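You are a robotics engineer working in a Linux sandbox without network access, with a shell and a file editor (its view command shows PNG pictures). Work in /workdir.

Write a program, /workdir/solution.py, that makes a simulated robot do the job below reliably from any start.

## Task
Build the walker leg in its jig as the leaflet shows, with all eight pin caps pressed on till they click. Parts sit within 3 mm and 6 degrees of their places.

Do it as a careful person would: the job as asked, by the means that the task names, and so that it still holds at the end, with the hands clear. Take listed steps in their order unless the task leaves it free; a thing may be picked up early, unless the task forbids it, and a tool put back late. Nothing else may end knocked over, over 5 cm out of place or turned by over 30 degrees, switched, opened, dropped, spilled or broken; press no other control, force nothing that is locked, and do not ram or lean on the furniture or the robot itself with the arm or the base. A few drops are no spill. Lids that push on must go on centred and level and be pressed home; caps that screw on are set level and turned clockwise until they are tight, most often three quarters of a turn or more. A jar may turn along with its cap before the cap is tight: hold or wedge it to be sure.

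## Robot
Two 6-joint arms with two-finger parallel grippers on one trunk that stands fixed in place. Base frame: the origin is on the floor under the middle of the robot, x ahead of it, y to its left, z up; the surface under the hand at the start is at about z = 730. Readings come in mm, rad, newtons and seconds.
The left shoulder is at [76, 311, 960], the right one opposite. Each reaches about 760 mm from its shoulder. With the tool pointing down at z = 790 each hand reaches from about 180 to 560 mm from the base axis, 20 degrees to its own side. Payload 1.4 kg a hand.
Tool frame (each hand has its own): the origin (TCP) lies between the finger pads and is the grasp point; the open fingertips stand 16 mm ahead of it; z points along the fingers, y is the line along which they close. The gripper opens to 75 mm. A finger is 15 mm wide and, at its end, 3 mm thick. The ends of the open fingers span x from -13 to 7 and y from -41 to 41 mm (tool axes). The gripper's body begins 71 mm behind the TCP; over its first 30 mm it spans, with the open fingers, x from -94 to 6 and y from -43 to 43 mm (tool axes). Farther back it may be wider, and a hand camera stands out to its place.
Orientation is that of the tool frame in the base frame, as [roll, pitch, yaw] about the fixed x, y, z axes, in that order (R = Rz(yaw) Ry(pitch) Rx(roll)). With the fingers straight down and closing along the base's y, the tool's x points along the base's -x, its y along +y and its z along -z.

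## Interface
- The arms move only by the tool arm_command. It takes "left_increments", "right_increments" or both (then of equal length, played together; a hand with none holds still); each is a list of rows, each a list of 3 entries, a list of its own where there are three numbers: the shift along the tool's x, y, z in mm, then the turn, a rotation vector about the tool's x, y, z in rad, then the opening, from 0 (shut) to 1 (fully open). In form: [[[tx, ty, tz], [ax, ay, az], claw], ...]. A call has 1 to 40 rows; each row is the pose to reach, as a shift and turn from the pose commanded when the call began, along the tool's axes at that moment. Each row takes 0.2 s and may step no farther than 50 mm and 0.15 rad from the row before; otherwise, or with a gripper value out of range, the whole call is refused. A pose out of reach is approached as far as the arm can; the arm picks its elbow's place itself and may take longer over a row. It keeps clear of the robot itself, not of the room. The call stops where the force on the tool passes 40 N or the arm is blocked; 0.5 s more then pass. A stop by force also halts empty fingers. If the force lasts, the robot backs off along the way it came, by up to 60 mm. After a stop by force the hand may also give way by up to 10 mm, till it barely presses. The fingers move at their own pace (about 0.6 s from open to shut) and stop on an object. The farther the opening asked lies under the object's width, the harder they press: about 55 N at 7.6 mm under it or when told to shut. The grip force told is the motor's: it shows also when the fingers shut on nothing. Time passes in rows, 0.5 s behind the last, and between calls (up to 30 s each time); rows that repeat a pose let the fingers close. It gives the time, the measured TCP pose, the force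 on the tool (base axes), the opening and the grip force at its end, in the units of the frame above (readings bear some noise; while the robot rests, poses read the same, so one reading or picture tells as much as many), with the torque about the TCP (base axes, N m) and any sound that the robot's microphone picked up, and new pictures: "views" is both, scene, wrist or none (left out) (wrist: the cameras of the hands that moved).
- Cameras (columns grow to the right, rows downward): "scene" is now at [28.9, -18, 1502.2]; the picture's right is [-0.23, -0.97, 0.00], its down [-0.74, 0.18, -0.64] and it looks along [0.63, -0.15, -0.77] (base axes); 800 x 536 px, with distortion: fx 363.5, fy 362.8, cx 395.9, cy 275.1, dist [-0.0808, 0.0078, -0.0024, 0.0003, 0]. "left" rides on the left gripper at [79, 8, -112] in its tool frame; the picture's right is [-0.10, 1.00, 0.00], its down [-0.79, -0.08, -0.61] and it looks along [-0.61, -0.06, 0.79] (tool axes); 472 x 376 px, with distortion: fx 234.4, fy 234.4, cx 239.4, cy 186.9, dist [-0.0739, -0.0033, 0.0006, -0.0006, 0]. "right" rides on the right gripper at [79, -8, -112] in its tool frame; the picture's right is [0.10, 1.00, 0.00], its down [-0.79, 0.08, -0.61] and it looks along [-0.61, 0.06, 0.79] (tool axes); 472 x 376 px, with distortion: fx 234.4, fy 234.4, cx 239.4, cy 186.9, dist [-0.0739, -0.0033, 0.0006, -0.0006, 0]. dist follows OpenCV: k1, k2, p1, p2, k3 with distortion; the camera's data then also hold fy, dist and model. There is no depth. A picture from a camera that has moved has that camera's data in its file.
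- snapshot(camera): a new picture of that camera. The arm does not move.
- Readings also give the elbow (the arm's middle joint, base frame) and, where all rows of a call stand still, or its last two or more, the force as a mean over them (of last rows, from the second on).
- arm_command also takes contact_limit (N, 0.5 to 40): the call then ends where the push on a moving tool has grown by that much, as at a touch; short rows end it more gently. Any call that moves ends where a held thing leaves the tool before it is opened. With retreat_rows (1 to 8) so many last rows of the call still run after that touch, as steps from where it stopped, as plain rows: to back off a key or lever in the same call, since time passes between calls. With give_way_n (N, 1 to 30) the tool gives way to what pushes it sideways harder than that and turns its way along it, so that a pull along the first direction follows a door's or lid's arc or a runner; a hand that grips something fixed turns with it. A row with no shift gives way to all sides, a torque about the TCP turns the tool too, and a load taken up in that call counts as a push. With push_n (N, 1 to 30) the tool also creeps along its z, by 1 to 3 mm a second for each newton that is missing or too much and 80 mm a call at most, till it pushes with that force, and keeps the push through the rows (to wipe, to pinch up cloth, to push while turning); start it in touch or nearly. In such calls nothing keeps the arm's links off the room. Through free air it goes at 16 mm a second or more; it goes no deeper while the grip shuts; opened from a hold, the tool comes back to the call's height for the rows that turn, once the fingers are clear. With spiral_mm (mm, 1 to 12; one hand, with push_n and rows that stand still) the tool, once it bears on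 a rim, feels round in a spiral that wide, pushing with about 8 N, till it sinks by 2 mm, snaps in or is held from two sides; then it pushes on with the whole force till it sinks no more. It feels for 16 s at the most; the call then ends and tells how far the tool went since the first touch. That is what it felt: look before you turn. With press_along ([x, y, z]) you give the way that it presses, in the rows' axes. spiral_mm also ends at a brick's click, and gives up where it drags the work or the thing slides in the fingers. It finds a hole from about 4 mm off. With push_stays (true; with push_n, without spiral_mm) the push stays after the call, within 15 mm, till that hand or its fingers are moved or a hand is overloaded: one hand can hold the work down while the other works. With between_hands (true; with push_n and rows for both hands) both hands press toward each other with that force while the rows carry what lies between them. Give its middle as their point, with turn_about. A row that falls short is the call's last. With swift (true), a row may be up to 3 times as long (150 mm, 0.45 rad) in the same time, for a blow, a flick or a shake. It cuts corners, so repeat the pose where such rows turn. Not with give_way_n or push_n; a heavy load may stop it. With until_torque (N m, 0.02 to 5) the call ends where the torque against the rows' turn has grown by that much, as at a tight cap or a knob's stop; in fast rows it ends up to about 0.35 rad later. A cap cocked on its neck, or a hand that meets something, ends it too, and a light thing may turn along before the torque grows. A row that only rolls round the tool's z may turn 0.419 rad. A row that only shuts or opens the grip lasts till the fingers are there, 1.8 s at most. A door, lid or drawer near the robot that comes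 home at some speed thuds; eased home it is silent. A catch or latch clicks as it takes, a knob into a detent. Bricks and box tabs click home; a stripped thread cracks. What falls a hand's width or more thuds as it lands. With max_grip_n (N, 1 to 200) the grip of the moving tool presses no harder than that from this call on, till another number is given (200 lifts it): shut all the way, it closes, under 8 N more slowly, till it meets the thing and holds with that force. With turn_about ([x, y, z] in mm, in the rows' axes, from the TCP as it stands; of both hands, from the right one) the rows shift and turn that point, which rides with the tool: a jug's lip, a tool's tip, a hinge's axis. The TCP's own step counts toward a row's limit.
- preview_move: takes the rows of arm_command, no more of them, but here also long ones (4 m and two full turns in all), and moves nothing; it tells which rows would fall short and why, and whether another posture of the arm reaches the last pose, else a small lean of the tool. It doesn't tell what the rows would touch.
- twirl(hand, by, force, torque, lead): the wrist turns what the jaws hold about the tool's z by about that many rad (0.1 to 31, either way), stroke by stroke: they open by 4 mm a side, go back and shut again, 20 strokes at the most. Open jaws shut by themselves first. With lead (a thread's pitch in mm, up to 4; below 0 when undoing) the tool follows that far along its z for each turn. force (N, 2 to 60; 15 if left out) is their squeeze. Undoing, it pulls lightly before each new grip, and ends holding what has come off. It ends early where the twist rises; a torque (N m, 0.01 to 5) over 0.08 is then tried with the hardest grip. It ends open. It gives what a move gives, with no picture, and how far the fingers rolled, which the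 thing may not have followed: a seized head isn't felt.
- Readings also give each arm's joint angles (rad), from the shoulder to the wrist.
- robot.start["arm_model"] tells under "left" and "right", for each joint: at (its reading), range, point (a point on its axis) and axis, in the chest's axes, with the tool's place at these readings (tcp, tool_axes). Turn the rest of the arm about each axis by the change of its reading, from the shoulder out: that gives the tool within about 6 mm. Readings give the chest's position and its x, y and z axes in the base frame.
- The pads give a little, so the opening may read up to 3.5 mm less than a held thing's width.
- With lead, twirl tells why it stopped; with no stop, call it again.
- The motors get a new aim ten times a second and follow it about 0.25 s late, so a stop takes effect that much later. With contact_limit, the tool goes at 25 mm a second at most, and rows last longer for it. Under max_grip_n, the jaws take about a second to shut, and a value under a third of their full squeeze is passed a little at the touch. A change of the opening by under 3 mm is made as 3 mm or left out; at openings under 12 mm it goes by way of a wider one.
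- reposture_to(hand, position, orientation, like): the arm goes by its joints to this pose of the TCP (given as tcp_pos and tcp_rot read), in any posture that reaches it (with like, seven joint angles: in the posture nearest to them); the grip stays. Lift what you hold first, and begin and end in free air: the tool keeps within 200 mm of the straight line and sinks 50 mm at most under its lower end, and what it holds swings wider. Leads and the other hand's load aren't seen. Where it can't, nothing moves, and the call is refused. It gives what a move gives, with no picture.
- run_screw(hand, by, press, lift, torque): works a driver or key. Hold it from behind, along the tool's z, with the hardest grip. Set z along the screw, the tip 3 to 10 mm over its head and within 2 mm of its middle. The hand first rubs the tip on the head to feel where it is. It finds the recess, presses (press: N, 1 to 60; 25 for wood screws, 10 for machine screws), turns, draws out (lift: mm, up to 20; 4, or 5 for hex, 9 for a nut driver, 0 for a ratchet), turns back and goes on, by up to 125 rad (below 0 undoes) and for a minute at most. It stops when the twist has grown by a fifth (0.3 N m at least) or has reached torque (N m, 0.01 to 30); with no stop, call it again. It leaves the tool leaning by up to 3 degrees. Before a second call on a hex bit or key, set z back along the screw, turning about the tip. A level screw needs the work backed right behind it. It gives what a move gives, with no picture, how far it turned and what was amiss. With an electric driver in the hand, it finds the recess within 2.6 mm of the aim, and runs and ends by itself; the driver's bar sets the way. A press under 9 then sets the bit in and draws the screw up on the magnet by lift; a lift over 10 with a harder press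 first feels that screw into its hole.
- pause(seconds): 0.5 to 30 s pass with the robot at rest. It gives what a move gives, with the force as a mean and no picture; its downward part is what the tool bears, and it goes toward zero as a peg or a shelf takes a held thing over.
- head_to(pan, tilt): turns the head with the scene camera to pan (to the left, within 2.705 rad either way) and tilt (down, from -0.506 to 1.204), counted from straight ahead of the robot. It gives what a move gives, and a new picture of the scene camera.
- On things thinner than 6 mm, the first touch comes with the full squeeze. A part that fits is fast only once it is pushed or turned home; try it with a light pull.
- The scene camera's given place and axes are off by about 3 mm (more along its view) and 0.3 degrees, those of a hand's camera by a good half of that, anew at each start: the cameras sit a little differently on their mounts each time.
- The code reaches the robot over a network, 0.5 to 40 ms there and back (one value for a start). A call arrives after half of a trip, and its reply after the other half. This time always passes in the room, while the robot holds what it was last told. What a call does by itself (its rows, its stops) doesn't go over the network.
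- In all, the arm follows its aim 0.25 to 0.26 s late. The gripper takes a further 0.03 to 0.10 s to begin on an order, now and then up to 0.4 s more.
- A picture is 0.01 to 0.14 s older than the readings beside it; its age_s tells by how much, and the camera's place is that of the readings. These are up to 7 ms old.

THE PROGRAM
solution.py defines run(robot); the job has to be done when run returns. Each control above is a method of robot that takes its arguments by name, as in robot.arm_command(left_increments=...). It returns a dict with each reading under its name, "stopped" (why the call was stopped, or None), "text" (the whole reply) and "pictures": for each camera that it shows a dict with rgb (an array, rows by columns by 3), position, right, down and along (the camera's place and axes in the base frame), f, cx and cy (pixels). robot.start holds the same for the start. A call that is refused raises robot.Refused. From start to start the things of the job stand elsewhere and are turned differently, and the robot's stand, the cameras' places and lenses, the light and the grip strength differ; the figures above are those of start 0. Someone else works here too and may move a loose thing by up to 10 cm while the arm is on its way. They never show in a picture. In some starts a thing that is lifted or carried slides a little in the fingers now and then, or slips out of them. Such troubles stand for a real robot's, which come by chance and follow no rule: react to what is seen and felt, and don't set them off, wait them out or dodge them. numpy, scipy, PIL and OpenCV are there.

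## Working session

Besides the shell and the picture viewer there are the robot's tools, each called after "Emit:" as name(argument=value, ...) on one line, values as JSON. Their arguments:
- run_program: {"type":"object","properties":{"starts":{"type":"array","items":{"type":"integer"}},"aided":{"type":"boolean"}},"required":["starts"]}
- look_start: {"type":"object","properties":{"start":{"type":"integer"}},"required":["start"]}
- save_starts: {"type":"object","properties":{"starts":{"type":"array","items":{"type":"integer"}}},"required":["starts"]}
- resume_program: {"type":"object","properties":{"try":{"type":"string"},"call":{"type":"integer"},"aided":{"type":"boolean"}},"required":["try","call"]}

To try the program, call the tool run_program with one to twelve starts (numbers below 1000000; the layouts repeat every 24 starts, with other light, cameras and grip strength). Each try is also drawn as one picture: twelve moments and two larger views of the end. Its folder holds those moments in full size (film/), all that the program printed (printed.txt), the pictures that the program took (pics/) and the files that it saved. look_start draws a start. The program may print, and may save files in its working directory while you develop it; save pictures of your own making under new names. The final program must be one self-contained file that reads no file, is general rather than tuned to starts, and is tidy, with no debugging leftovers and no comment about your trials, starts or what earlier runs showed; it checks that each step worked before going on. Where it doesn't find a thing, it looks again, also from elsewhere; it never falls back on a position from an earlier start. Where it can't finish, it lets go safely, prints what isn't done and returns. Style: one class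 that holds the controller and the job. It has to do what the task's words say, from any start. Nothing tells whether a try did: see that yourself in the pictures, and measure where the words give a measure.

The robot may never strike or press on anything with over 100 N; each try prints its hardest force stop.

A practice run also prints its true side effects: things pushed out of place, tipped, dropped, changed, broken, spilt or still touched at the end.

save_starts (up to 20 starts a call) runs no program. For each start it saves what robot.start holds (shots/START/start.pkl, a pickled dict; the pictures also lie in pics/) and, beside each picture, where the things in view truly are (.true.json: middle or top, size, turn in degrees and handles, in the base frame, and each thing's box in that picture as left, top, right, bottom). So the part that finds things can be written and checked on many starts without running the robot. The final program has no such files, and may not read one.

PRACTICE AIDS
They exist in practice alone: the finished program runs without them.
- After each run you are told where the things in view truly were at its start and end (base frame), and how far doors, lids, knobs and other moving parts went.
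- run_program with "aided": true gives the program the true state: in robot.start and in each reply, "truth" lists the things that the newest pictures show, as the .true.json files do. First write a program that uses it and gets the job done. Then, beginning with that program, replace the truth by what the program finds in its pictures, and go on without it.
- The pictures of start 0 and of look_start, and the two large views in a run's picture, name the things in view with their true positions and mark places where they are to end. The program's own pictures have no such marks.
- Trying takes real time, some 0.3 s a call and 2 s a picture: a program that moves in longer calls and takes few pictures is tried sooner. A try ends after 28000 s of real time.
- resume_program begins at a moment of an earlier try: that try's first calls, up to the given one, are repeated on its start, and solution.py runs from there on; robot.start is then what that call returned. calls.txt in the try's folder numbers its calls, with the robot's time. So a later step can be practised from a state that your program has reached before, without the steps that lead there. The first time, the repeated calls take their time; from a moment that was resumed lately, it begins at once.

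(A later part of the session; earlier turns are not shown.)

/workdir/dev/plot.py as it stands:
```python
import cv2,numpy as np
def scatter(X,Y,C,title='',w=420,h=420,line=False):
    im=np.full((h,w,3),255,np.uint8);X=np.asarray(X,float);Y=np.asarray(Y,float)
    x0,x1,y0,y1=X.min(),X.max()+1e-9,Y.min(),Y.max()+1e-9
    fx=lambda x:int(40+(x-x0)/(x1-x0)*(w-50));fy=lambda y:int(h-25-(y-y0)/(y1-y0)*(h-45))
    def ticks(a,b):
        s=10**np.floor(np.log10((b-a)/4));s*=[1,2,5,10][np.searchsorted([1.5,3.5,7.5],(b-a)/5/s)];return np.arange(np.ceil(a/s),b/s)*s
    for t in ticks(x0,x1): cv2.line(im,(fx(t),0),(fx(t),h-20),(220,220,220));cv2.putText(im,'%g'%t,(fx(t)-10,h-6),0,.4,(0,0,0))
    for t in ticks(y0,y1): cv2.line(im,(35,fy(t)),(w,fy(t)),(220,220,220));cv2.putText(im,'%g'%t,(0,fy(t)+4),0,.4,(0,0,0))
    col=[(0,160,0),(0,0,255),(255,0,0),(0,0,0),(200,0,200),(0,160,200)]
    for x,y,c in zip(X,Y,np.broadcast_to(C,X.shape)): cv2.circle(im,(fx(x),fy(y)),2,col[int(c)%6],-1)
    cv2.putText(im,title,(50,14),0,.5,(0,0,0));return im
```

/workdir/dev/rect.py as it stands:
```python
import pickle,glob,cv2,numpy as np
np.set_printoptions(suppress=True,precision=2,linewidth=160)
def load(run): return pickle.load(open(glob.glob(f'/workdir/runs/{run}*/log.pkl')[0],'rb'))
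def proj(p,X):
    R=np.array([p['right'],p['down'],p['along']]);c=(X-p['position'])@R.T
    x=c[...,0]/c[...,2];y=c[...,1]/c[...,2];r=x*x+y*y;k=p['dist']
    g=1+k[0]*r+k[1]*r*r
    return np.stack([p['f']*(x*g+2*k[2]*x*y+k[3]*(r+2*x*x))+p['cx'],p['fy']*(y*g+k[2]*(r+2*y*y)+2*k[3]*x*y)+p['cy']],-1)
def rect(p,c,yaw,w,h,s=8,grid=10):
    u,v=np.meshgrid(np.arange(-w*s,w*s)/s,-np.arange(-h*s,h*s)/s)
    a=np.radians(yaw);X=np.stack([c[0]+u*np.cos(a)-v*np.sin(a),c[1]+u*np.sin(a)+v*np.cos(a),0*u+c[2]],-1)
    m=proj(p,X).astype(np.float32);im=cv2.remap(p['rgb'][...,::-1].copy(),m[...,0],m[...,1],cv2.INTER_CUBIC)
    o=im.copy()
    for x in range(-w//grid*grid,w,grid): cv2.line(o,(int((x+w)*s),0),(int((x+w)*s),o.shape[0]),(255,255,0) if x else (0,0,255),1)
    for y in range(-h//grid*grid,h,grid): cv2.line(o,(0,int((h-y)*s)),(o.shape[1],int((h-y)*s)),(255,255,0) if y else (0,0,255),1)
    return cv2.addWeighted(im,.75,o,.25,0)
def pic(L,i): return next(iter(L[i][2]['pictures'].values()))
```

View /tmp/m.png

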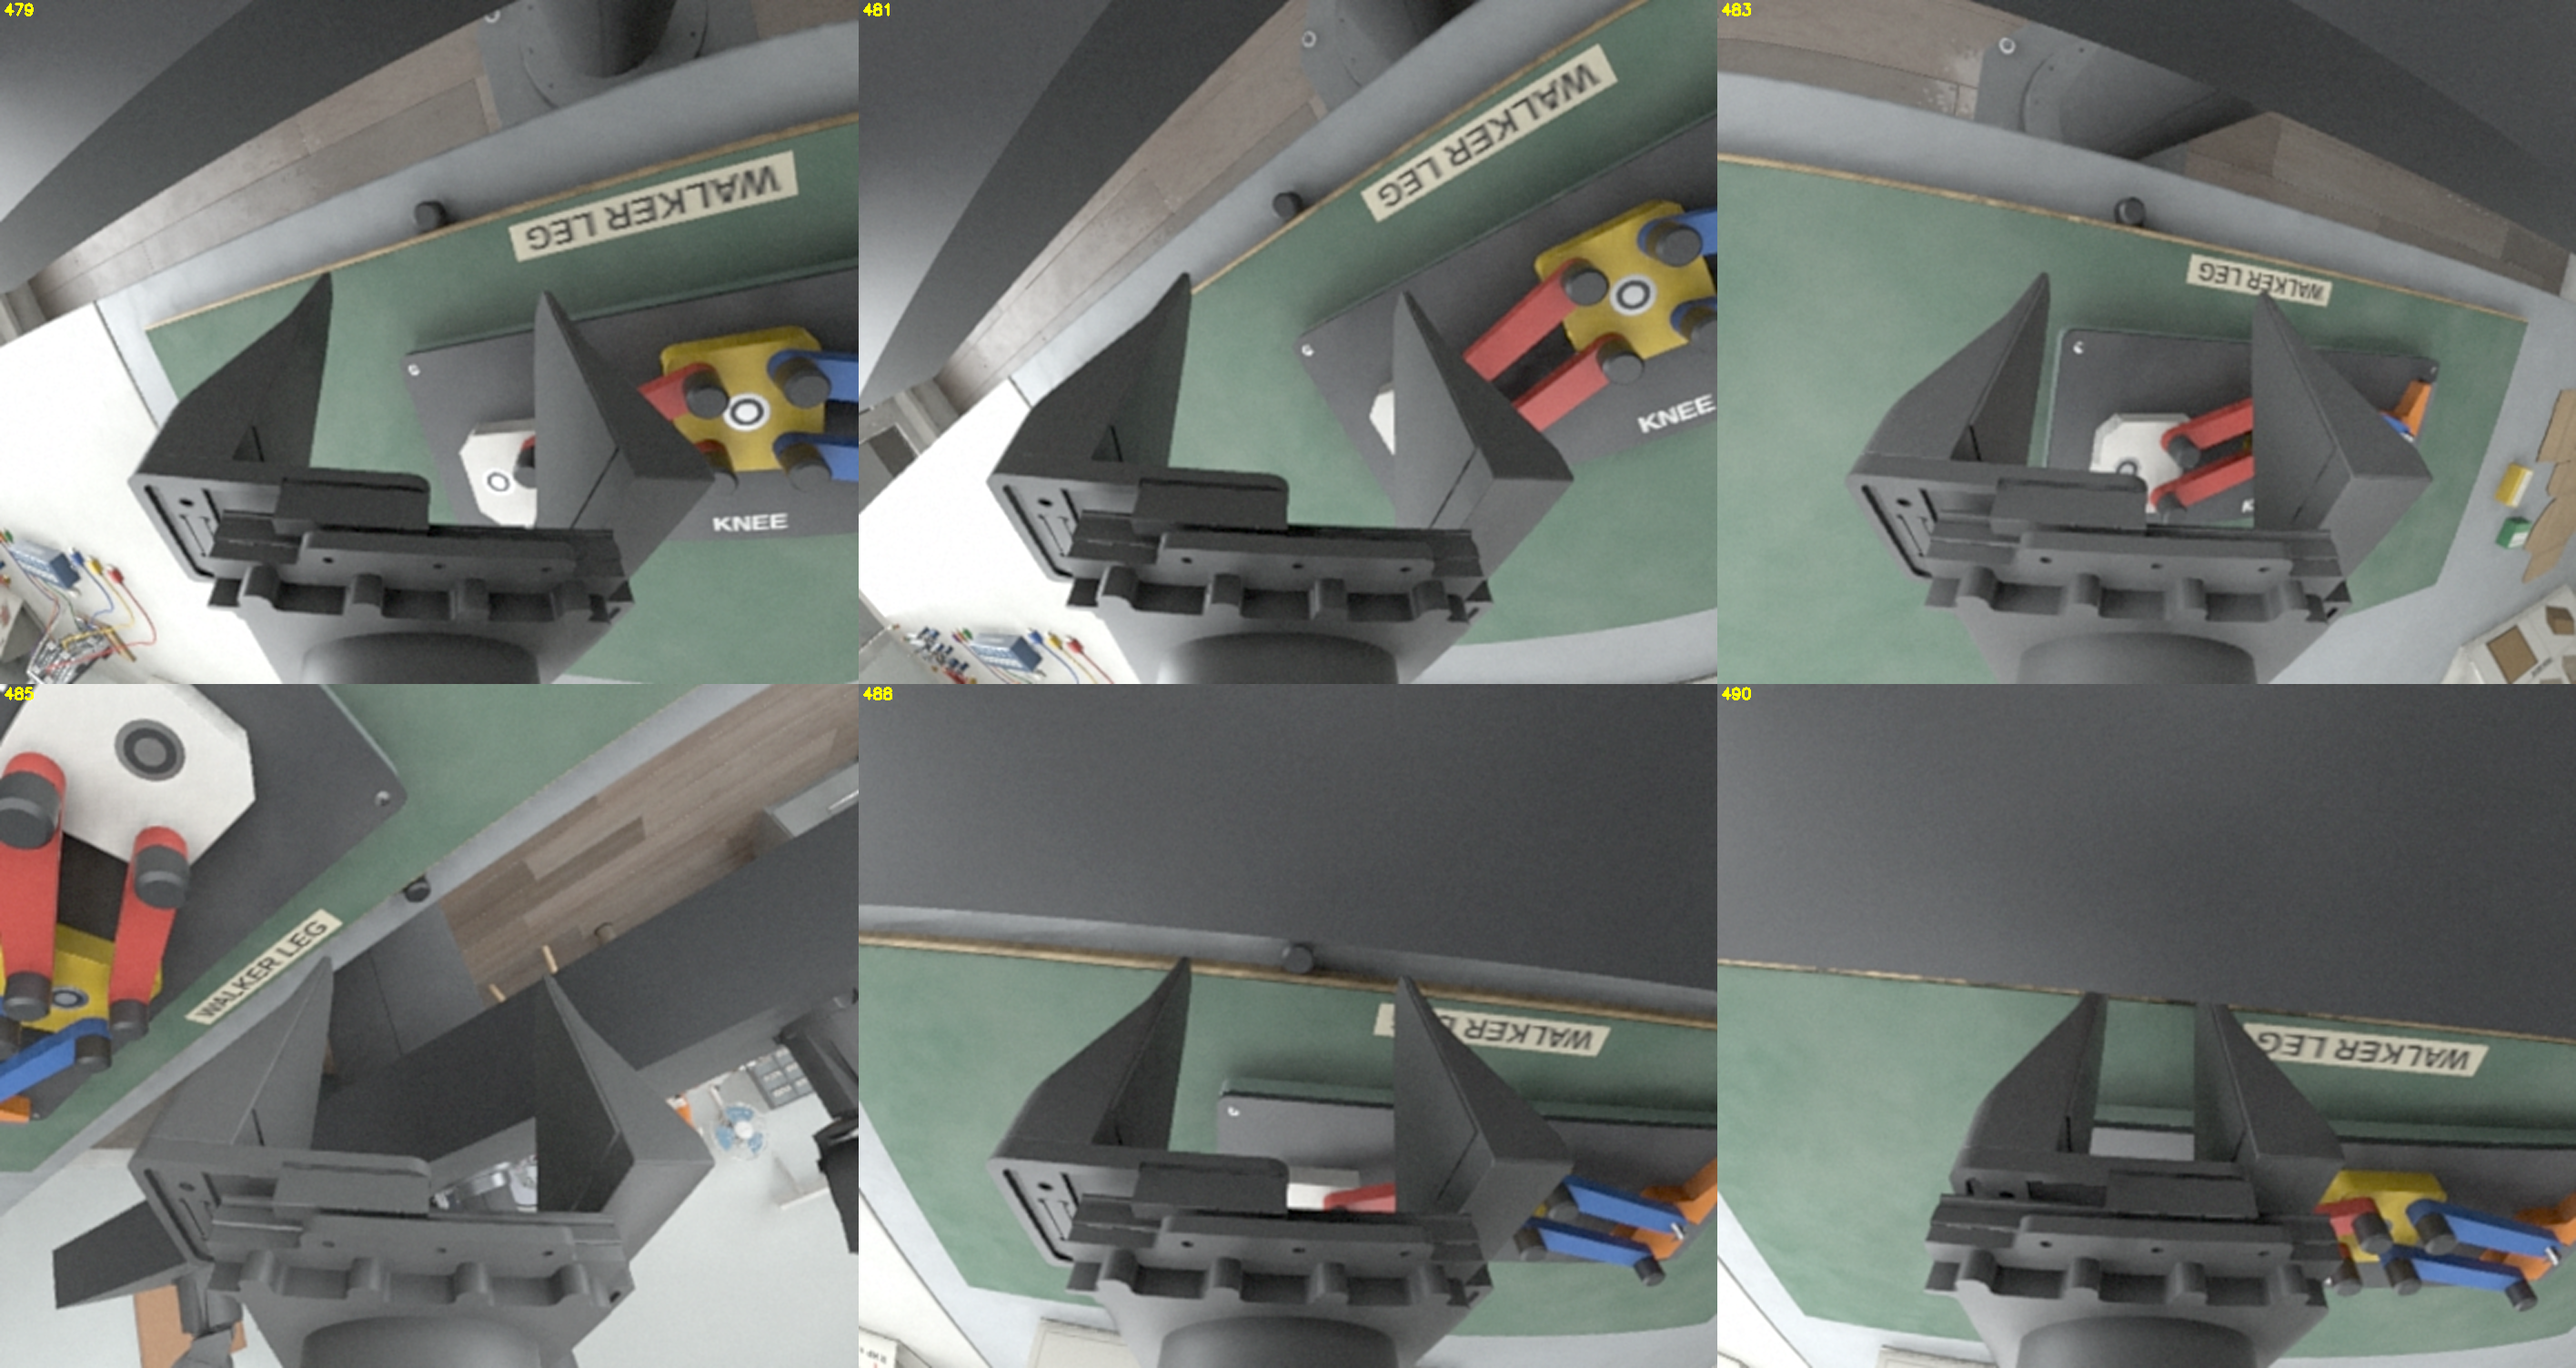

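```bash
cd /workdir && grep -n "" runs/025_start62/dbg.txt | awk -F: '{split($2,a," "); if (a[1]>=365 && a[1]<640) print}' | cut -c1-200 | grep -v "hover\|slid\|grip\|pushed\|press" | head -110
```

```text
190:365 examine 0 up [0.69 0.75 0.68] lying [0.47 0.61 0.58] holes [-0.24 -0.06 -0.18] 
191:365 PICK cap [ 598. -178.] right cost 2.8 lean 37 w 14 seat 
192:368   refind 0.75 [-2.7 -0.6 0.3|0.04 -0.18 -0.14]
193:370   refind 0.59 [-0.1 -0.1 -0.2|0.02 -0.13 0.04]
194:371   at 18 [-0.0 -0.3 -0.1|-0.05 -0.11 -0.44]
196:374 SEAT [-19.  -2.] cost 1.6 lean 38 
200:383 OUT OF REACH  can: row 7 (row 7: the arm would meet the robot's body; short by 6.0 mm and 0.017 rad) | right joints allow a turn about the tool's z of: [0.349, 0.0] | chest position: [-0.1, -0
202:385 SETBACK stopped in row 1 (right hand): the force on the tool passed its limit at 40 N (the readings are from after the stop); the commanded pose is now the measured one 
203:389 stock cap [340. 220.] jig 0.62 n977 chi6: cap[339. 223.]0.59/0 cap[339. 223.]0.59/0 
204:389 PICK cap [339. 223.] left cost 0.0 lean 0 w 14 seat 
205:392   refind 0.60 [1.0 1.1 -0.1|-0.16 0.12 -0.01]
206:394   refind 0.64 [0.0 -0.6 -0.0|-0.15 0.07 -0.03]
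207:395   at 18 [0.4 -0.3 0.6|0.10 0.02 -0.03]
209:398 SEAT [-19.  32.] cost 0.0 lean 0 
217:410 DONE cap 
218:413 stock cap [ 414. -206.] jig 0.69 n431 chi3: cap[ 415. -206.]0.62/0 cap[ 439. -238.]0.62/0 cap[ 415. -206.]0.62/0 
219:413 PICK cap [ 415. -206.] right cost 0.0 lean 0 w 14 seat 
220:416   refind 0.66 [0.4 1.0 0.0|-0.12 -0.01 0.41]
221:418   refind 0.71 [-0.2 -0.1 -0.1|-0.14 0.01 -0.13]
222:419   at 18 [-0.7 -0.0 0.5|-0.17 -0.14 0.07]
224:422 SEAT [11. -2.] cost 0.0 lean 0 
230:434 DONE cap 
231:436 stock cap [ 531. -255.] jig 0.00 n0: cap[ 530. -256.]0.69/0 cap[ 439. -238.]0.67/0 cap[ 490. -333.]0.77/0 cap[ 530. -256.]0.69/0 
232:436 PICK cap [ 530. -256.] right cost 0.0 lean 0 w 14 seat 
233:439   refind 0.72 [-0.2 -0.8 -0.1|0.12 -0.15 -0.17]
234:441   refind 0.75 [1.4 0.4 -0.0|0.14 -0.06 0.04]
235:442   at 18 [0.4 0.2 1.5|-0.15 -0.72 0.12]
237:445 SEAT [-19.  -2.] cost 0.0 lean 1 
244:454 SETBACK the cap did not go in 
245:455 SEAT [97.  6.] cost 0.0 lean 1 
253:467 DONE cap 
254:469 stock cap [ 490. -333.] jig 0.00 n0: cap[ 490. -334.]0.66/0 cap[ 490. -334.]0.67/0 
255:469 PICK cap [ 490. -334.] right cost 0.0 lean 0 w 14 seat 
256:472   refind 0.69 [0.1 0.5 -0.1|-0.10 0.01 0.64]
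257:474   refind 0.77 [0.5 0.6 -0.1|-0.15 0.04 -0.08]
258:475   at 18 [2.2 -1.3 3.7|-0.09 -0.67 -0.13]
259:476   at 18 [0.2 -0.6 -0.0|0.10 -0.21 0.18]
261:479 SEAT [-19.  -2.] cost 0.0 lean 0 
267:489 SETBACK the cap did not go in 
268:490 SEAT [ 97. -28.] cost 0.0 lean 0 
274:503 DONE cap 
275:505 stock cap [ 439. -238.] jig 0.43 n23: cap[ 439. -238.]0.65/0 cap[ 439. -238.]0.65/0 
276:505 PICK cap [ 439. -238.] right cost 0.0 lean 0 w 14 seat 
277:508   refind 0.69 [0.9 1.0 -0.1|-0.15 0.03 0.19]
278:510   refind 0.70 [0.1 -0.4 0.2|-0.15 -0.01 -0.09]
279:511   at 18 [-0.0 -0.1 3.1|0.13 -0.13 0.09]
280:512   at 18 [-0.0 -0.3 1.0|0.08 -0.07 0.09]
282:515 SEAT [-89. -28.] cost 0.0 lean 0 
287:527 DONE cap 
288:529 stock cap [ 256. -359.] jig 0.00 n0: cap[ 256. -358.]0.60/0 cap[ 256. -358.]0.60/0 
289:535 examine 0 up [0.69 0.61 0.8 ] lying [0.42 0.46 0.64] holes [-0.2  -0.16 -0.07] 
290:535 PICK cap [ 256. -358.] right cost 0.8 lean 15 w 14 seat 
291:538   refind 0.44 [0.1 -0.8 0.0|-0.04 -0.05 -0.23]
292:540   refind 0.51 [0.2 0.5 0.1|-0.02 -0.07 -0.04]
293:541   at 18 [-1.2 -0.4 0.1|-0.16 -0.13 0.22]
295:544 SEAT [-89.   6.] cost 0.3 lean 15 
300:556 DONE cap 
301:558 survey  
302:560 stock cap [ 266. -448.] jig 0.45 n193 chi4:  
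303:562 stock cap [706. -62.] jig 0.81 n29: cap[729. -36.]0.48/0 
304:564 stock cap [729. -36.] jig 0.00 n0: cap[762. -37.]0.47/0 
305:564 SETBACK there is no way to take the cap 
306:566 stock cap [762. -37.] jig 0.00 n0: cap[819. -33.]0.48/0 
307:568 survey  
308:570 stock cap [ 266. -448.] jig 0.47 n188 chi2: cap[ 227. -403.]0.32/0 
309:572 stock cap [ 674. -450.] jig 0.00 n0:  
310:574 stock cap [ 218. -246.] jig 0.38 n63 chi2:  
311:576 stock cap [706. -62.] jig 0.00 n0: cap[705. -55.]0.33/89 
312:578 stock cap [ 279. -401.] jig 0.00 n0: cap[ 228. -342.]0.34/0 cap[ 229. -382.]0.32/89 
313:580 stock cap [ 429. -400.] jig 0.72 n260 chi4:  
314:582 stock cap [ 579. -399.] jig 0.67 n63 chi1:  
315:584 stock cap [ 278. -281.] jig 0.58 n67 chi2: cap[ 227. -213.]0.35/0 
316:586 stock cap [ 428. -280.] jig 0.60 n1192 chi13:  
317:588 stock cap [ 578. -279.] jig 0.69 n429 chi8:  
318:590 stock cap [ 277. -161.] jig 0.62 n454 chi7: cap[ 224. -113.]0.34/89 
319:592 stock cap [ 427. -160.] jig 0.58 n937 chi7:  
320:594 stock cap [ 577. -159.] jig 0.68 n597 chi8:  
321:596 stock cap [276. -41.] jig 0.60 n733 chi15: cap[229. -32.]0.36/90 
322:598 stock cap [426. -40.] jig 0.62 n1356 chi12: cap[346. -94.]0.34/89 cap[378. -94.]0.33/90 
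323:600 stock cap [ 344. -121.] jig 0.61 n1232 chi3: cap[219. -86.]0.35/90 cap[355. -88.]0.41/90 cap[ 354. -133.]0.57/0 
324:606 examine 12 up [0.46 0.47 0.35] lying [0.45 0.88 0.43] holes [-0.    0.   -0.09] 
325:606 drag options 0 [] 
326:606 SETBACK there is no way to take the cap 
327:608 stock cap [ 354. -133.] jig 0.63 n1615 chi4:  
328:610 survey  
329:612 stock cap [ 268. -448.] jig 0.47 n193 chi0:  
330:614 stock cap [ 598. -448.] jig 0.00 n0:  
331:616 stock cap [ 218. -246.] jig 0.41 n57 chi2:  
332:618 stock cap [ 704. -448.] jig 0.68 n243 chi2:  
333:622 stock cap [706. -62.] jig 0.81 n33: cap[714. -32.]0.43/89 
334:628 examine 6 up [0.18 0.12 0.1 ] lying [0.23 0.16 0.15] holes [ 0. -0. -0.] 
335:628 SETBACK there is no way to take the cap 
336:630 stock cap [714. -32.] jig 0.00 n0: cap[729. -33.]0.43/0 
337:632 stock cap [729. -33.] jig 0.00 n0:  
338:634 survey  
339:636 stock cap [ 598. -448.] jig 0.00 n0:  
340:638 stock cap [ 270. -448.] jig 0.38 n129 chi1:  
```

```bash
cd /workdir && cat dev/lib.py; cat > /tmp/a.py <<'E'
exec(open('/workdir/dev/lib.py').read())
L,V=pickle.load(open('/workdir/runs/025_start15/log.pkl','rb'))
for i in (479,481,483,485,488,490):
    r=L[i][2]; 
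    p=list(r['pictures'].values())[0]
    print(i, np.round(p['position']), V[i]['T'][:3,3] if i in V else None)
for i in (487,489): print(L[i][2]['right_tcp_pos'], L[i][2]['right_contact_force'])
E
python3 /tmp/a.py
```

```text
import sys,pickle,time,glob;sys.path.insert(0,'/workdir/dev')
from rect import load
from eng import sheet
from plot import scatter
exec(''.join(open(f).read() for f in sorted(glob.glob('/workdir/src/[0-9]*.py'))))
exec(open('/workdir/dev/harness.py').read())
def readT(r,h): return pose(r[h+'_tcp_pos'],Rotation.from_euler('xyz',r[h+'_tcp_rot']).as_matrix())
def state(d,i):
    b=LegBuilder.__new__(LegBuilder); b.__dict__.update(pickle.load(open(f'/workdir/runs/{d}/state{i}.pkl','rb'))); b.kinds=catalogue()
    for t in b.loose+[a.held for a in b.arms if a.held]: t.kind=b.kinds[t.kind.name]
    b.log=lambda *a:print(a[0]); return b
479 [222. -45. 935.] [217.43 -50.27 936.76]
481 [248. -46. 952.] [240.61 -49.74 953.76]
483 [ 233. -205.  960.] [ 235.95 -212.14  956.06]
485 [ 362. -197.  889.] [ 376.51 -184.66  889.79]
488 [ 145. -130.  911.] [ 146.34 -137.67  910.03]
490 [ 146. -133.  892.] [ 147.92 -141.21  890.65]
[206.1, -130.7, 788.1] [-0.1, -0.3, 1.0]
[206.8, -130.9, 768.5] [-0.1, -0.1, 0.2]
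```

```bash
cd /workdir && sed -n 195,203p runs/025_start62/dbg.txt | cut -c1-260; cat > /tmp/a.py <<'E'
exec(open('/workdir/dev/lib.py').read())
L,V=pickle.load(open('/workdir/runs/025_start62/log.pkl','rb'))
for i in range(374,390):
    n,k,r=L[i]
    if n=='arm_command': print(i,len(k.get('right_increments',[])), r['right_tcp_pos'], np.round(r['right_tcp_rot'],2), r['right_contact_force'], r['right_gripper_width'], r.get('heard'), r['right_joint angles'], (r['stopped'] or '')[:60])
    else: print(i,n)
print(L[383][2]['text'])
print(L[384][2]['text'][:600])
E
python3 /tmp/a.py;  python3 dev/vw.py 025_start62 380 382 384 389 sc=2 cols=2 o=0; tail -5 runs/025_start62/calls.txt | cut -c1-200
```

```text
374   grip 0.64 w 12.6 [-0.5 -0.3 -0.2|-0.01 0.19 0.03]
374 SEAT [-19.  -2.] cost 1.6 lean 38 
378   hover 13 jig 0.72 n1197 chi3 grip 0.67 [-1.9 0.8 12.5|1.21 0.98 -0.85]
380   hover 5 jig 0.74 n1137 chi2 grip 0.69 [-0.8 0.0 4.3|0.01 0.31 -0.10]
382   pushed way 0 jig 0.73 n1082 chi9 grip 0.60 [-1.0 0.1 2.3|-0.22 -0.16 0.40]
383 OUT OF REACH  can: row 7 (row 7: the arm would meet the robot's body; short by 6.0 mm and 0.017 rad) | right joints allow a turn about the tool's z of: [0.349, 0.0] | chest position: [-0.1, -0.2, 960.0] | chest axes: [[1.0, 0.0, 0.0002], [0.0, 1.0, 0.0], [
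383   press 22 heard snap [-3.4 1.8 -4.9|0.76 0.68 -0.20]
385 SETBACK stopped in row 1 (right hand): the force on the tool passed its limit at 40 N (the readings are from after the stop); the commanded pose is now the measured one 
389 stock cap [340. 220.] jig 0.62 n977 chi6: cap[339. 223.]0.59/0 cap[339. 223.]0.59/0 
374 snapshot
375 15 [341.9, -24.9, 855.4] [2.99 0.61 2.4 ] [0.7, 0.7, 0.4] 12.6 None [0.927, 0.447, 0.0, 1.813, 0.763, 2.187, 1.578] 
376 4 [342.4, -24.6, 843.0] [2.98 0.64 2.41] [-0.3, 0.1, 0.1] 12.6 None [0.939, 0.464, 0.0, 1.848, 0.702, 2.217, 1.574] 
377 4 [341.1, -21.0, 826.7] [2.98 0.66 2.43] [-0.4, -0.3, 0.7] 12.6 None [0.955, 0.506, 0.0, 1.866, 0.646, 2.236, 1.574] 
378 snapshot
379 3 [341.7, -21.0, 818.1] [2.99 0.68 2.44] [-0.8, -3.0, 3.1] 12.6 None [0.963, 0.531, 0.0, 1.873, 0.62, 2.26, 1.567] 
380 snapshot
381 23 [341.8, -21.8, 808.7] [2.99 0.69 2.45] [-1.2, -2.4, 2.6] 12.6 None [0.963, 0.55, 0.0, 1.89, 0.581, 2.267, 1.56] 
382 snapshot
383 14 [338.6, -20.2, 803.8] [2.99 0.67 2.44] [0.3, -0.2, 19.4] 12.6 snap [0.967, 0.553, 0.0, 1.901, 0.565, 2.25, 1.569] 
384 2 [338.5, -21.0, 804.0] [2.99 0.67 2.44] [-0.2, 0.9, 18.1] 12.6 None [0.965, 0.553, 0.0, 1.901, 0.567, 2.25, 1.569] 
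385 5 [338.3, -20.6, 798.6] [3.   0.67 2.44] [0.4, 0.6, -0.1] 25.6 None [0.965, 0.572, 0.0, 1.894, 0.567, 2.246, 1.574] stopped in row 1 (right hand): the force on the tool passed 
386 4 [333.7, -24.4, 834.6] [3.04 0.66 2.47] [0.5, 0.4, -1.3] 25.6 None [0.962, 0.49, 0.0, 1.847, 0.717, 2.227, 1.566] 
387 23 [254.0, -493.3, 980.1] [-3.05 -0.02  3.07] [0.9, 0.0, 0.0] 25.6 None [-0.644, 0.108, 0.0, 1.719, 1.285, 1.656, -0.578] 
388 0 [254.0, -493.3, 980.1] [-3.05 -0.02  3.07] [0.9, -0.2, 0.1] 25.6 None [-0.644, 0.108, 0.0, 1.719, 1.285, 1.656, -0.578] 
389 snapshot
t: 656.0
left_tcp_pos: [253.5, 474.2, 981.0]
left_tcp_rot: [-3.119, -0.038, -3.103]
left_contact_force: [-0.2, -0.2, 0.3]
left_moment: [-0.02, -0.02, -0.02]
left_gripper_width: 25.9
left_grasp_force: 0.2
left_joint angles: [-0.637, 0.131, 0.0, 1.689, 1.367, 1.573, -0.599]
left_elbow: [104.0, 332.0, 1222.0]
right_tcp_pos: [338.6, -20.2, 803.8]
right_tcp_rot: [2.988, 0.674, 2.443]
right_contact_force: [0.3, -0.2, 19.4]
right_moment: [-0.14, 0.04, 0.06]
right_gripper_width: 12.6
right_grasp_force: 57.5
right_joint angles: [0.967, 0.553, 0.0, 1.901, 0.565, 2.25, 1.569]
right_elbow: [150.0, -169.1, 1185.0]
right hand out of reach, approached as far as the arm can: row 7 (row 7: the arm would meet the robot's body; short by 6.0 mm and 0.017 rad)
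right joints allow a turn about the tool's z of: [0.349, 0.0]
chest position: [-0.1, -0.2, 960.0]
chest axes: [[1.0, 0.0, 0.0002], [0.0, 1.0, 0.0], [-0.0002, 0.0, 1.0]]
head pan, tilt: [-0.002, 1.051]
heard: snap
t: 657.0
left_tcp_pos: [253.5, 474.3, 981.0]
left_tcp_rot: [-3.119, -0.038, -3.103]
left_contact_force: [0.8, 0.2, 0.6]
left_mean force: [0.12, -0.06, 0.03]
left_moment: [0.03, -0.04, 0.02]
left_gripper_width: 25.9
left_grasp_force: 0.0
left_joint angles: [-0.637, 0.131, 0.0, 1.689, 1.367, 1.573, -0.599]
left_elbow: [104.0, 332.0, 1222.0]
right_tcp_pos: [338.5, -21.0, 804.0]
right_tcp_rot: [2.99, 0.674, 2.443]
right_contact_force: [-0.2, 0.9, 18.1]
right_mean force: [-0.31, -0.13, 18.84]
right_moment: [-0.15, 0.03, 0.04]
right_gripper_width: 12.6
right_grasp_force: 57.0
right_joint angles: [0.
896 1794.8 s arm_command
897 1794.8 s snapshot
898 1797.8 s arm_command
899 1797.8 s snapshot
900 1801.5 s arm_command
```

View /tmp/m.png

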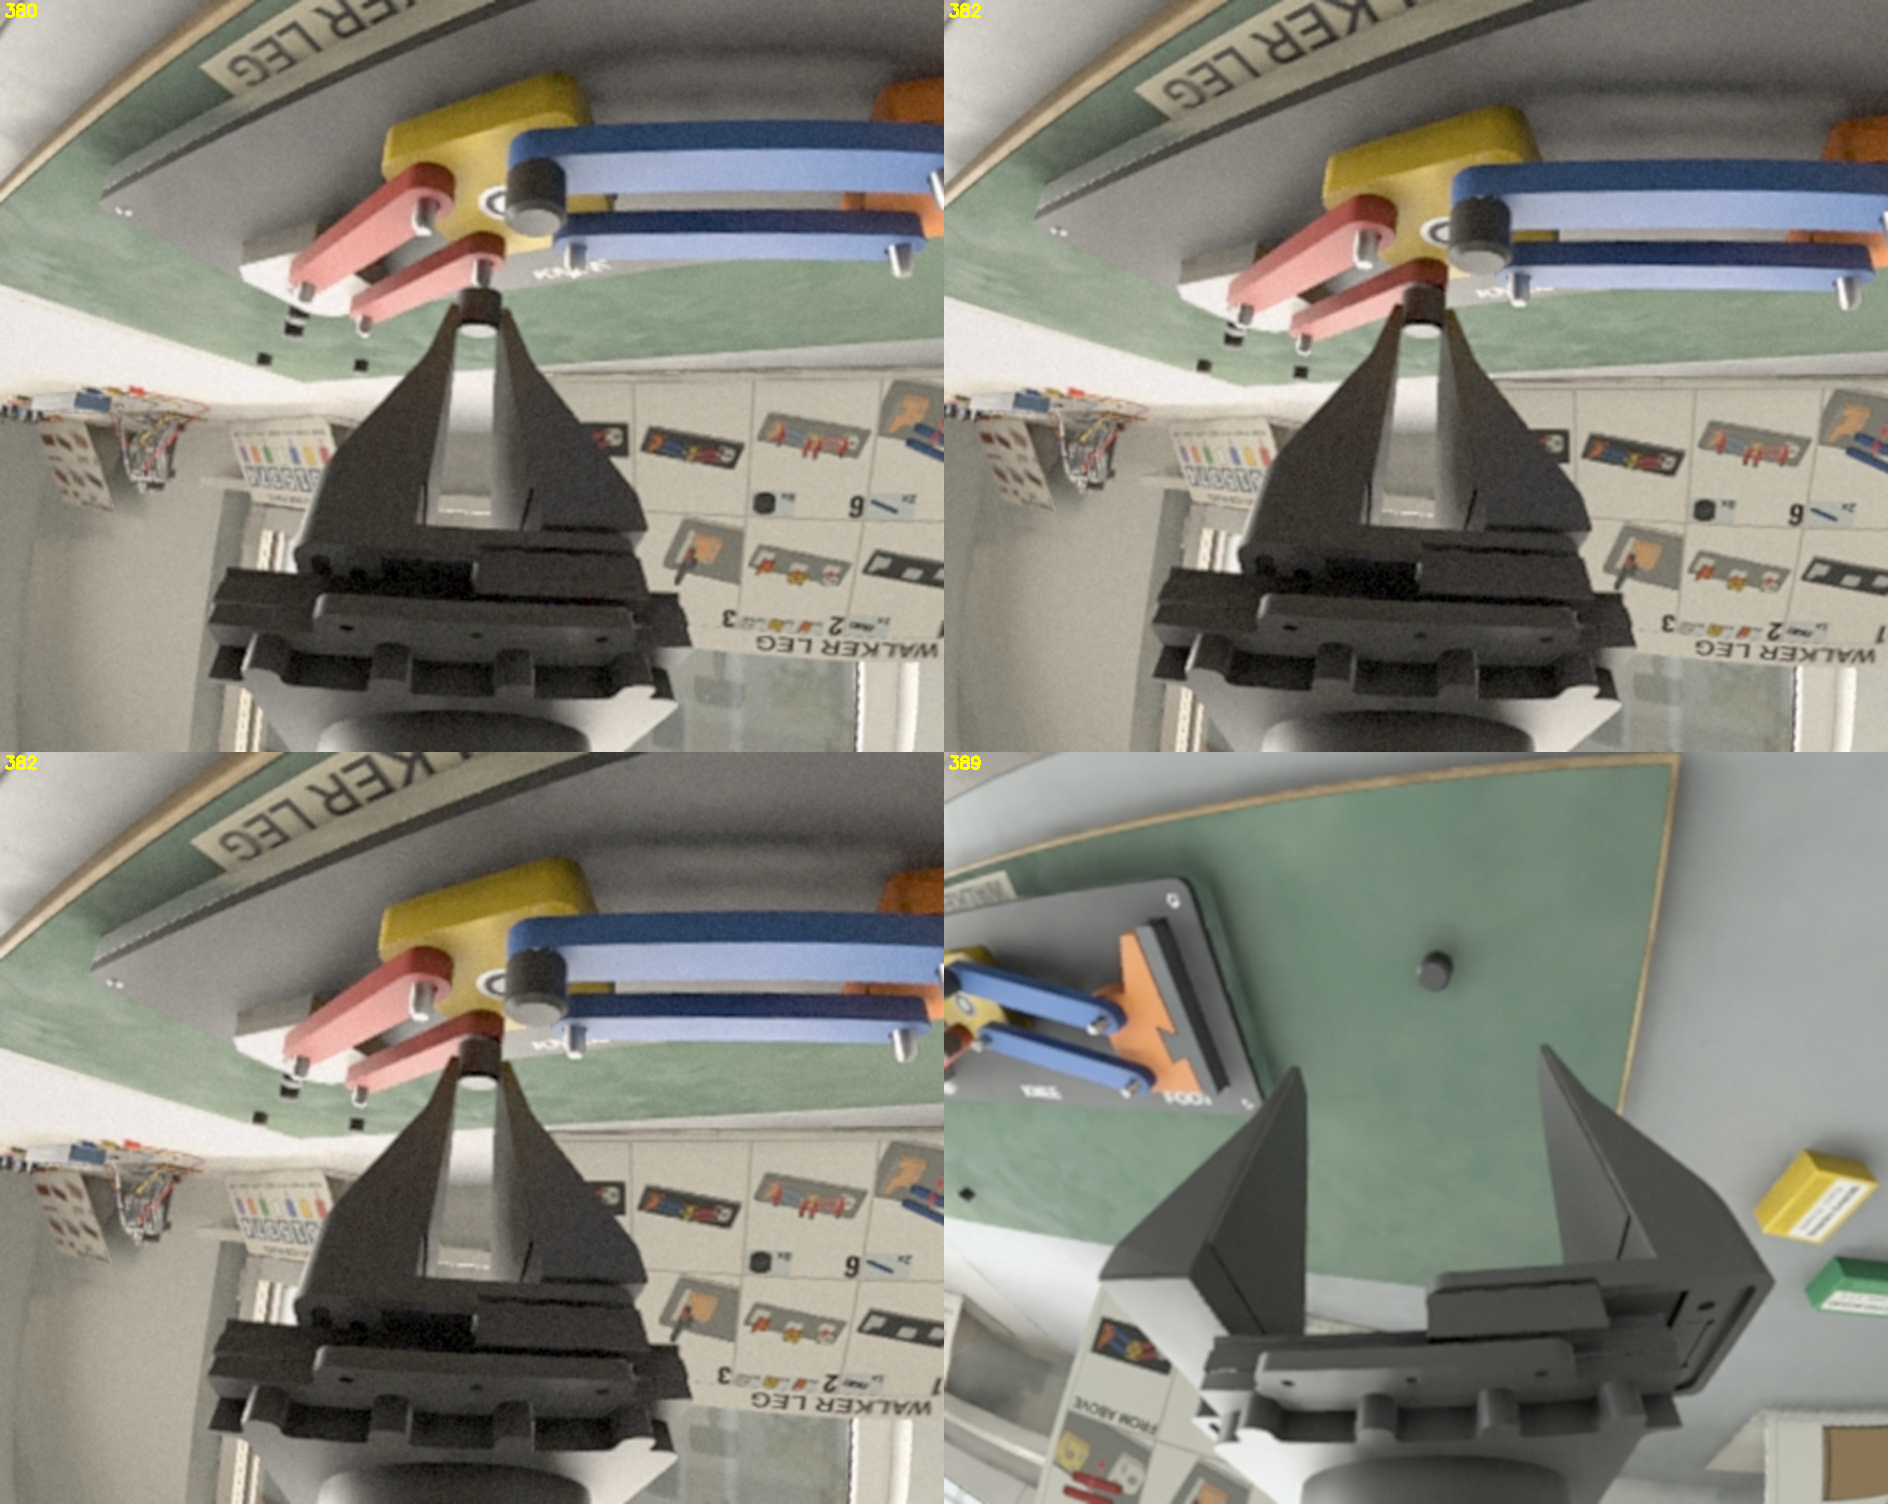

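```bash
cd /workdir && sh() { awk -v a=$2 -v b=$3 '$1>=a && $1<=b' runs/025_start$1/dbg.txt | cut -c1-170; echo; }; sh 41 112 160; sh 68 40 70; sh 55 130 175
```

```text
114   judge foot 0.89 0.89 n166 jig 0.67 n548 chi11 like 0.77 [1.0 0.1 -0.8|-0.33 -0.32 -0.40]
114 DONE foot 
116 stock sole [308. 369.] jig 0.86 n90 chi2: thigh[358. 405.]0.72/0 cap[347. 264.]0.49/0 
118 stock sole [630. 107.] jig 0.63 n101 chi5: sole[629.  96.]0.66/0 sole[708.  36.]0.30/0 
118 PICK sole [629.  96.] left cost 6.3 lean 30 w 20 seat 
121   refind 0.70 [-0.6 0.8 0.2|0.06 -0.01 0.03]
123   refind 0.59 [-1.2 -1.1 -0.3|-0.02 0.14 -0.23]
124   at 18 [0.4 0.3 0.3|0.09 0.06 -0.16]
125 SETBACK stopped in row 3 (left hand): the held thing left the tool; the commanded pose is now the measured one 
128 stock sole [629.  96.] jig 0.77 n252 chi7: cap[655.  98.]0.35/90 sole[648. 118.]0.45/122 cap[652.  65.]0.38/90 sole[650.  97.]0.31/116 
130 stock sole [648. 118.] jig 0.82 n221 chi14: cap[646.  93.]0.43/90 cap[646. 145.]0.43/90 sole[647. 162.]0.40/178 sole[649. 112.]0.45/90 sole[649.  34.]0.55/90 sole[647
133 stock sole [649. 105.] jig 0.53 n53 chi4: sole[649.  99.]0.37/90 cap[654. 100.]0.31/89 cap[651.  61.]0.35/89 sole[706.  34.]0.30/0 sole[654.  93.]0.50/90 
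133 SETBACK there is no way to take the sole 
135 stock sole [649.  34.] jig 0.82 n89 chi1: sole[655.  96.]0.55/90 cap[557. -15.]0.65/0 cap[551.  44.]0.79/0 sole[650. 115.]0.39/89 cap[654. 108.]0.32/89 sole[651.  54.
137 stock sole [655.  96.] jig 0.67 n53 chi4: sole[654.  93.]0.49/90 cap[654. 102.]0.36/89 sole[655.  73.]0.33/90 sole[654.  93.]0.43/89 
137 PICK sole [654.  93.] left cost 68.3 lean 45 w 20 LAY 
140   refind 0.50 [0.9 2.2 -0.6|-0.02 -0.11 -0.09]
142   refind 0.47 [-0.1 -0.4 -0.4|-0.04 -0.10 -0.09]
143   at 18 [0.6 0.2 2.7|-0.20 -0.03 0.23]
144   at 18 [-0.1 0.5 -2.6|0.27 0.16 -0.20]
147   grip 0.63 w 17.5 [0.9 -0.5 0.2|0.04 -0.15 -0.50]
147 LAY [ 380. -152.  752.] cost 62.7 
158 cal right 1 jig 0.60 n870 chi2 
160 cal right 2 jig 0.66 n785 chi2 

43   judge hip 0.85 0.85 n164 jig 0.45 n347 chi9 like 0.99 [0.3 -0.4 0.3|-0.25 -0.22 0.18]
43 DONE hip 
45 stock knee [622. 126.] jig 0.84 n186 chi1: knee[623. 125.]0.80/0 cap[592. 134.]0.33/90 
45 PICK knee [623. 125.] left cost 2.8 lean 30 w 54 seat 
48   refind 0.78 [-1.2 -0.7 -0.7|0.12 0.23 -0.22]
50   refind 0.77 [0.7 1.5 0.0|-0.02 0.08 0.01]
51   at 18 [0.6 0.2 -0.4|0.00 -0.16 -0.28]
53 SETBACK stopped in row 4 (left hand): the held thing left the tool; the commanded pose is now the measured one 
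54 width 0.0 of 54.0 
59 stock knee [620. 128.] jig 0.45 n27: knee[618. 126.]0.83/0 
59 PICK knee [618. 126.] left cost 2.8 lean 30 w 54 seat 
62   refind 0.79 [-0.4 -0.4 -0.6|0.04 0.07 -0.17]
64   refind 0.77 [-0.1 -0.8 -0.0|0.07 0.01 -0.04]
65   at 18 [-2.5 -1.0 -1.9|0.20 0.43 -0.13]
68   grip 0.75 w 52.8 [0.6 -0.1 -0.4|0.09 0.15 0.27]
68 SEAT [-4. 15.] cost 1.1 lean 30 

130 stock sole [ 432. -397.] jig 0.00 n0: cap[ 339. -355.]0.78/0 cap[ 400. -381.]0.70/0 shin[ 515. -317.]0.58/0 
132 stock sole [ 582. -395.] jig 0.00 n0: shin[ 514. -312.]0.89/0 
134 stock sole [ 280. -279.] jig 0.65 n299 chi5: cap[ 339. -354.]0.64/0 cap[ 278. -311.]0.57/0 sole[ 262. -304.]0.45/89 sole[ 264. -291.]0.37/178 
134 PICK sole [ 262. -304.] right cost 19.2 lean 3 w 16 LAY 
137   refind 0.35 [-0.7 1.1 -0.0|0.01 -0.01 -1.19]
139   refind 0.33 [0.8 -0.6 -0.0|0.01 0.01 -0.39]
140   at 11 [0.5 -0.5 1.5|-0.04 0.21 0.17]
141 width 0.0 of 16.0 
144 SETBACK the sole is not in the fingers as it should be 
146 stock sole [ 262. -302.] jig 0.00 n0: cap[ 278. -311.]0.63/0 sole[ 266. -316.]0.30/0 
148 stock sole [ 430. -277.] jig 0.00 n0: cap[ 401. -380.]0.82/0 cap[ 452. -281.]0.69/0 shin[ 515. -309.]0.87/0 
150 stock sole [ 580. -275.] jig 0.00 n0: shin[ 514. -309.]0.83/0 shin[ 518. -331.]0.37/0 shin[ 514. -308.]0.62/0 
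152 stock sole [ 279. -159.] jig 0.74 n446 chi2: sole[ 230. -114.]0.33/87 sole[ 263. -166.]0.37/15 
152 PICK sole [ 263. -166.] right cost 5.9 lean 23 w 9 seat 
153 OUT OF REACH ched as far as the arm can: row 39 (row 39: the arm would meet the robot's body; short by 13.0 mm and 0.0 rad) | right joints allow a turn about the tool
155   refind 0.39 [-3.5 -2.4 0.2|-0.01 0.47 -0.50]
157   refind 0.37 [0.4 0.0 0.2|0.02 0.09 -0.31]
158   at 18 [0.6 -0.4 -0.7|-0.11 -0.48 0.09]
159 width 0.0 of 8.6 
162 SETBACK the sole is not in the fingers as it should be 
165 stock sole [ 261. -168.] jig 0.73 n384 chi2: sole[259. -55.]0.31/73 cap[ 225. -177.]0.31/90 cap[ 262. -108.]0.34/89 sole[ 260. -149.]0.40/116 
167 stock sole [ 260. -149.] jig 0.76 n374 chi7: sole[ 260. -153.]0.36/112 
169 stock sole [ 260. -153.] jig 0.77 n430 chi2: sole[253. -69.]0.54/89 cap[268. -46.]0.39/90 
171 stock sole [253. -69.] jig 0.79 n377 chi3: sole[253. -69.]0.72/89 cap[267. -35.]0.47/89 cap[263.  34.]0.31/0 sole[253. -69.]0.65/90 
171 PICK sole [253. -69.] right cost 16.9 lean 5 w 16 LAY 
174   refind 0.62 [-0.7 0.3 0.1|-0.11 0.02 -0.02]
```

```bash
cd /workdir && cat > /tmp/a.py <<'E'
exec(open('/workdir/dev/lib.py').read())
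import re
for d in sorted(glob.glob('/workdir/runs/02[05]_*')):
    L,V=pickle.load(open(d+'/log.pkl','rb'))
    for i,(n,k,r) in enumerate(L):
        if n=='arm_command' and 'out of reach' in r['text']:
            h='left' if 'left_increments' in k else 'right'
            print(d[-11:],i,len(k[h+'_increments']),'dt %.1f'%(r['t']-[x for x in L[:i] if 't' in x[2]][-1][2]['t']),[l[48:230] for l in r['text'].split('\n') if 'out of reach' in l])
E
python3 /tmp/a.py
```

```text
025_start15 752 12 dt 9.3 ["e arm can: row 12 (row 12: the arm would meet the robot's body; short by 13.0 mm and 0.0 rad)"]
025_start15 753 5 dt 0.7 ["e arm can: row 1 (row 1: the arm would meet the robot's body; short by 7.0 mm and 0.0 rad)"]
025_start55 153 39 dt 13.7 ["e arm can: row 39 (row 39: the arm would meet the robot's body; short by 13.0 mm and 0.0 rad)"]
025_start55 297 21 dt 6.9 [" arm can: row 19 (row 19: the arm would meet the robot's body; short by 2.0 mm and 0.122 rad)"]
025_start55 298 6 dt 0.8 [" arm can: row 1 (row 1: the arm would meet the robot's body; short by 12.0 mm and 0.035 rad)"]
025_start60 165 21 dt 9.9 [" arm can: row 20 (row 20: the arm would meet the robot's body; short by 6.0 mm and 0.122 rad)"]
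025_start60 166 5 dt 0.8 [" arm can: row 1 (row 1: the arm would meet the robot's body; short by 12.0 mm and 0.052 rad)"]
025_start62 383 14 dt 1.9 ["e arm can: row 7 (row 7: the arm would meet the robot's body; short by 6.0 mm and 0.017 rad)"]
```

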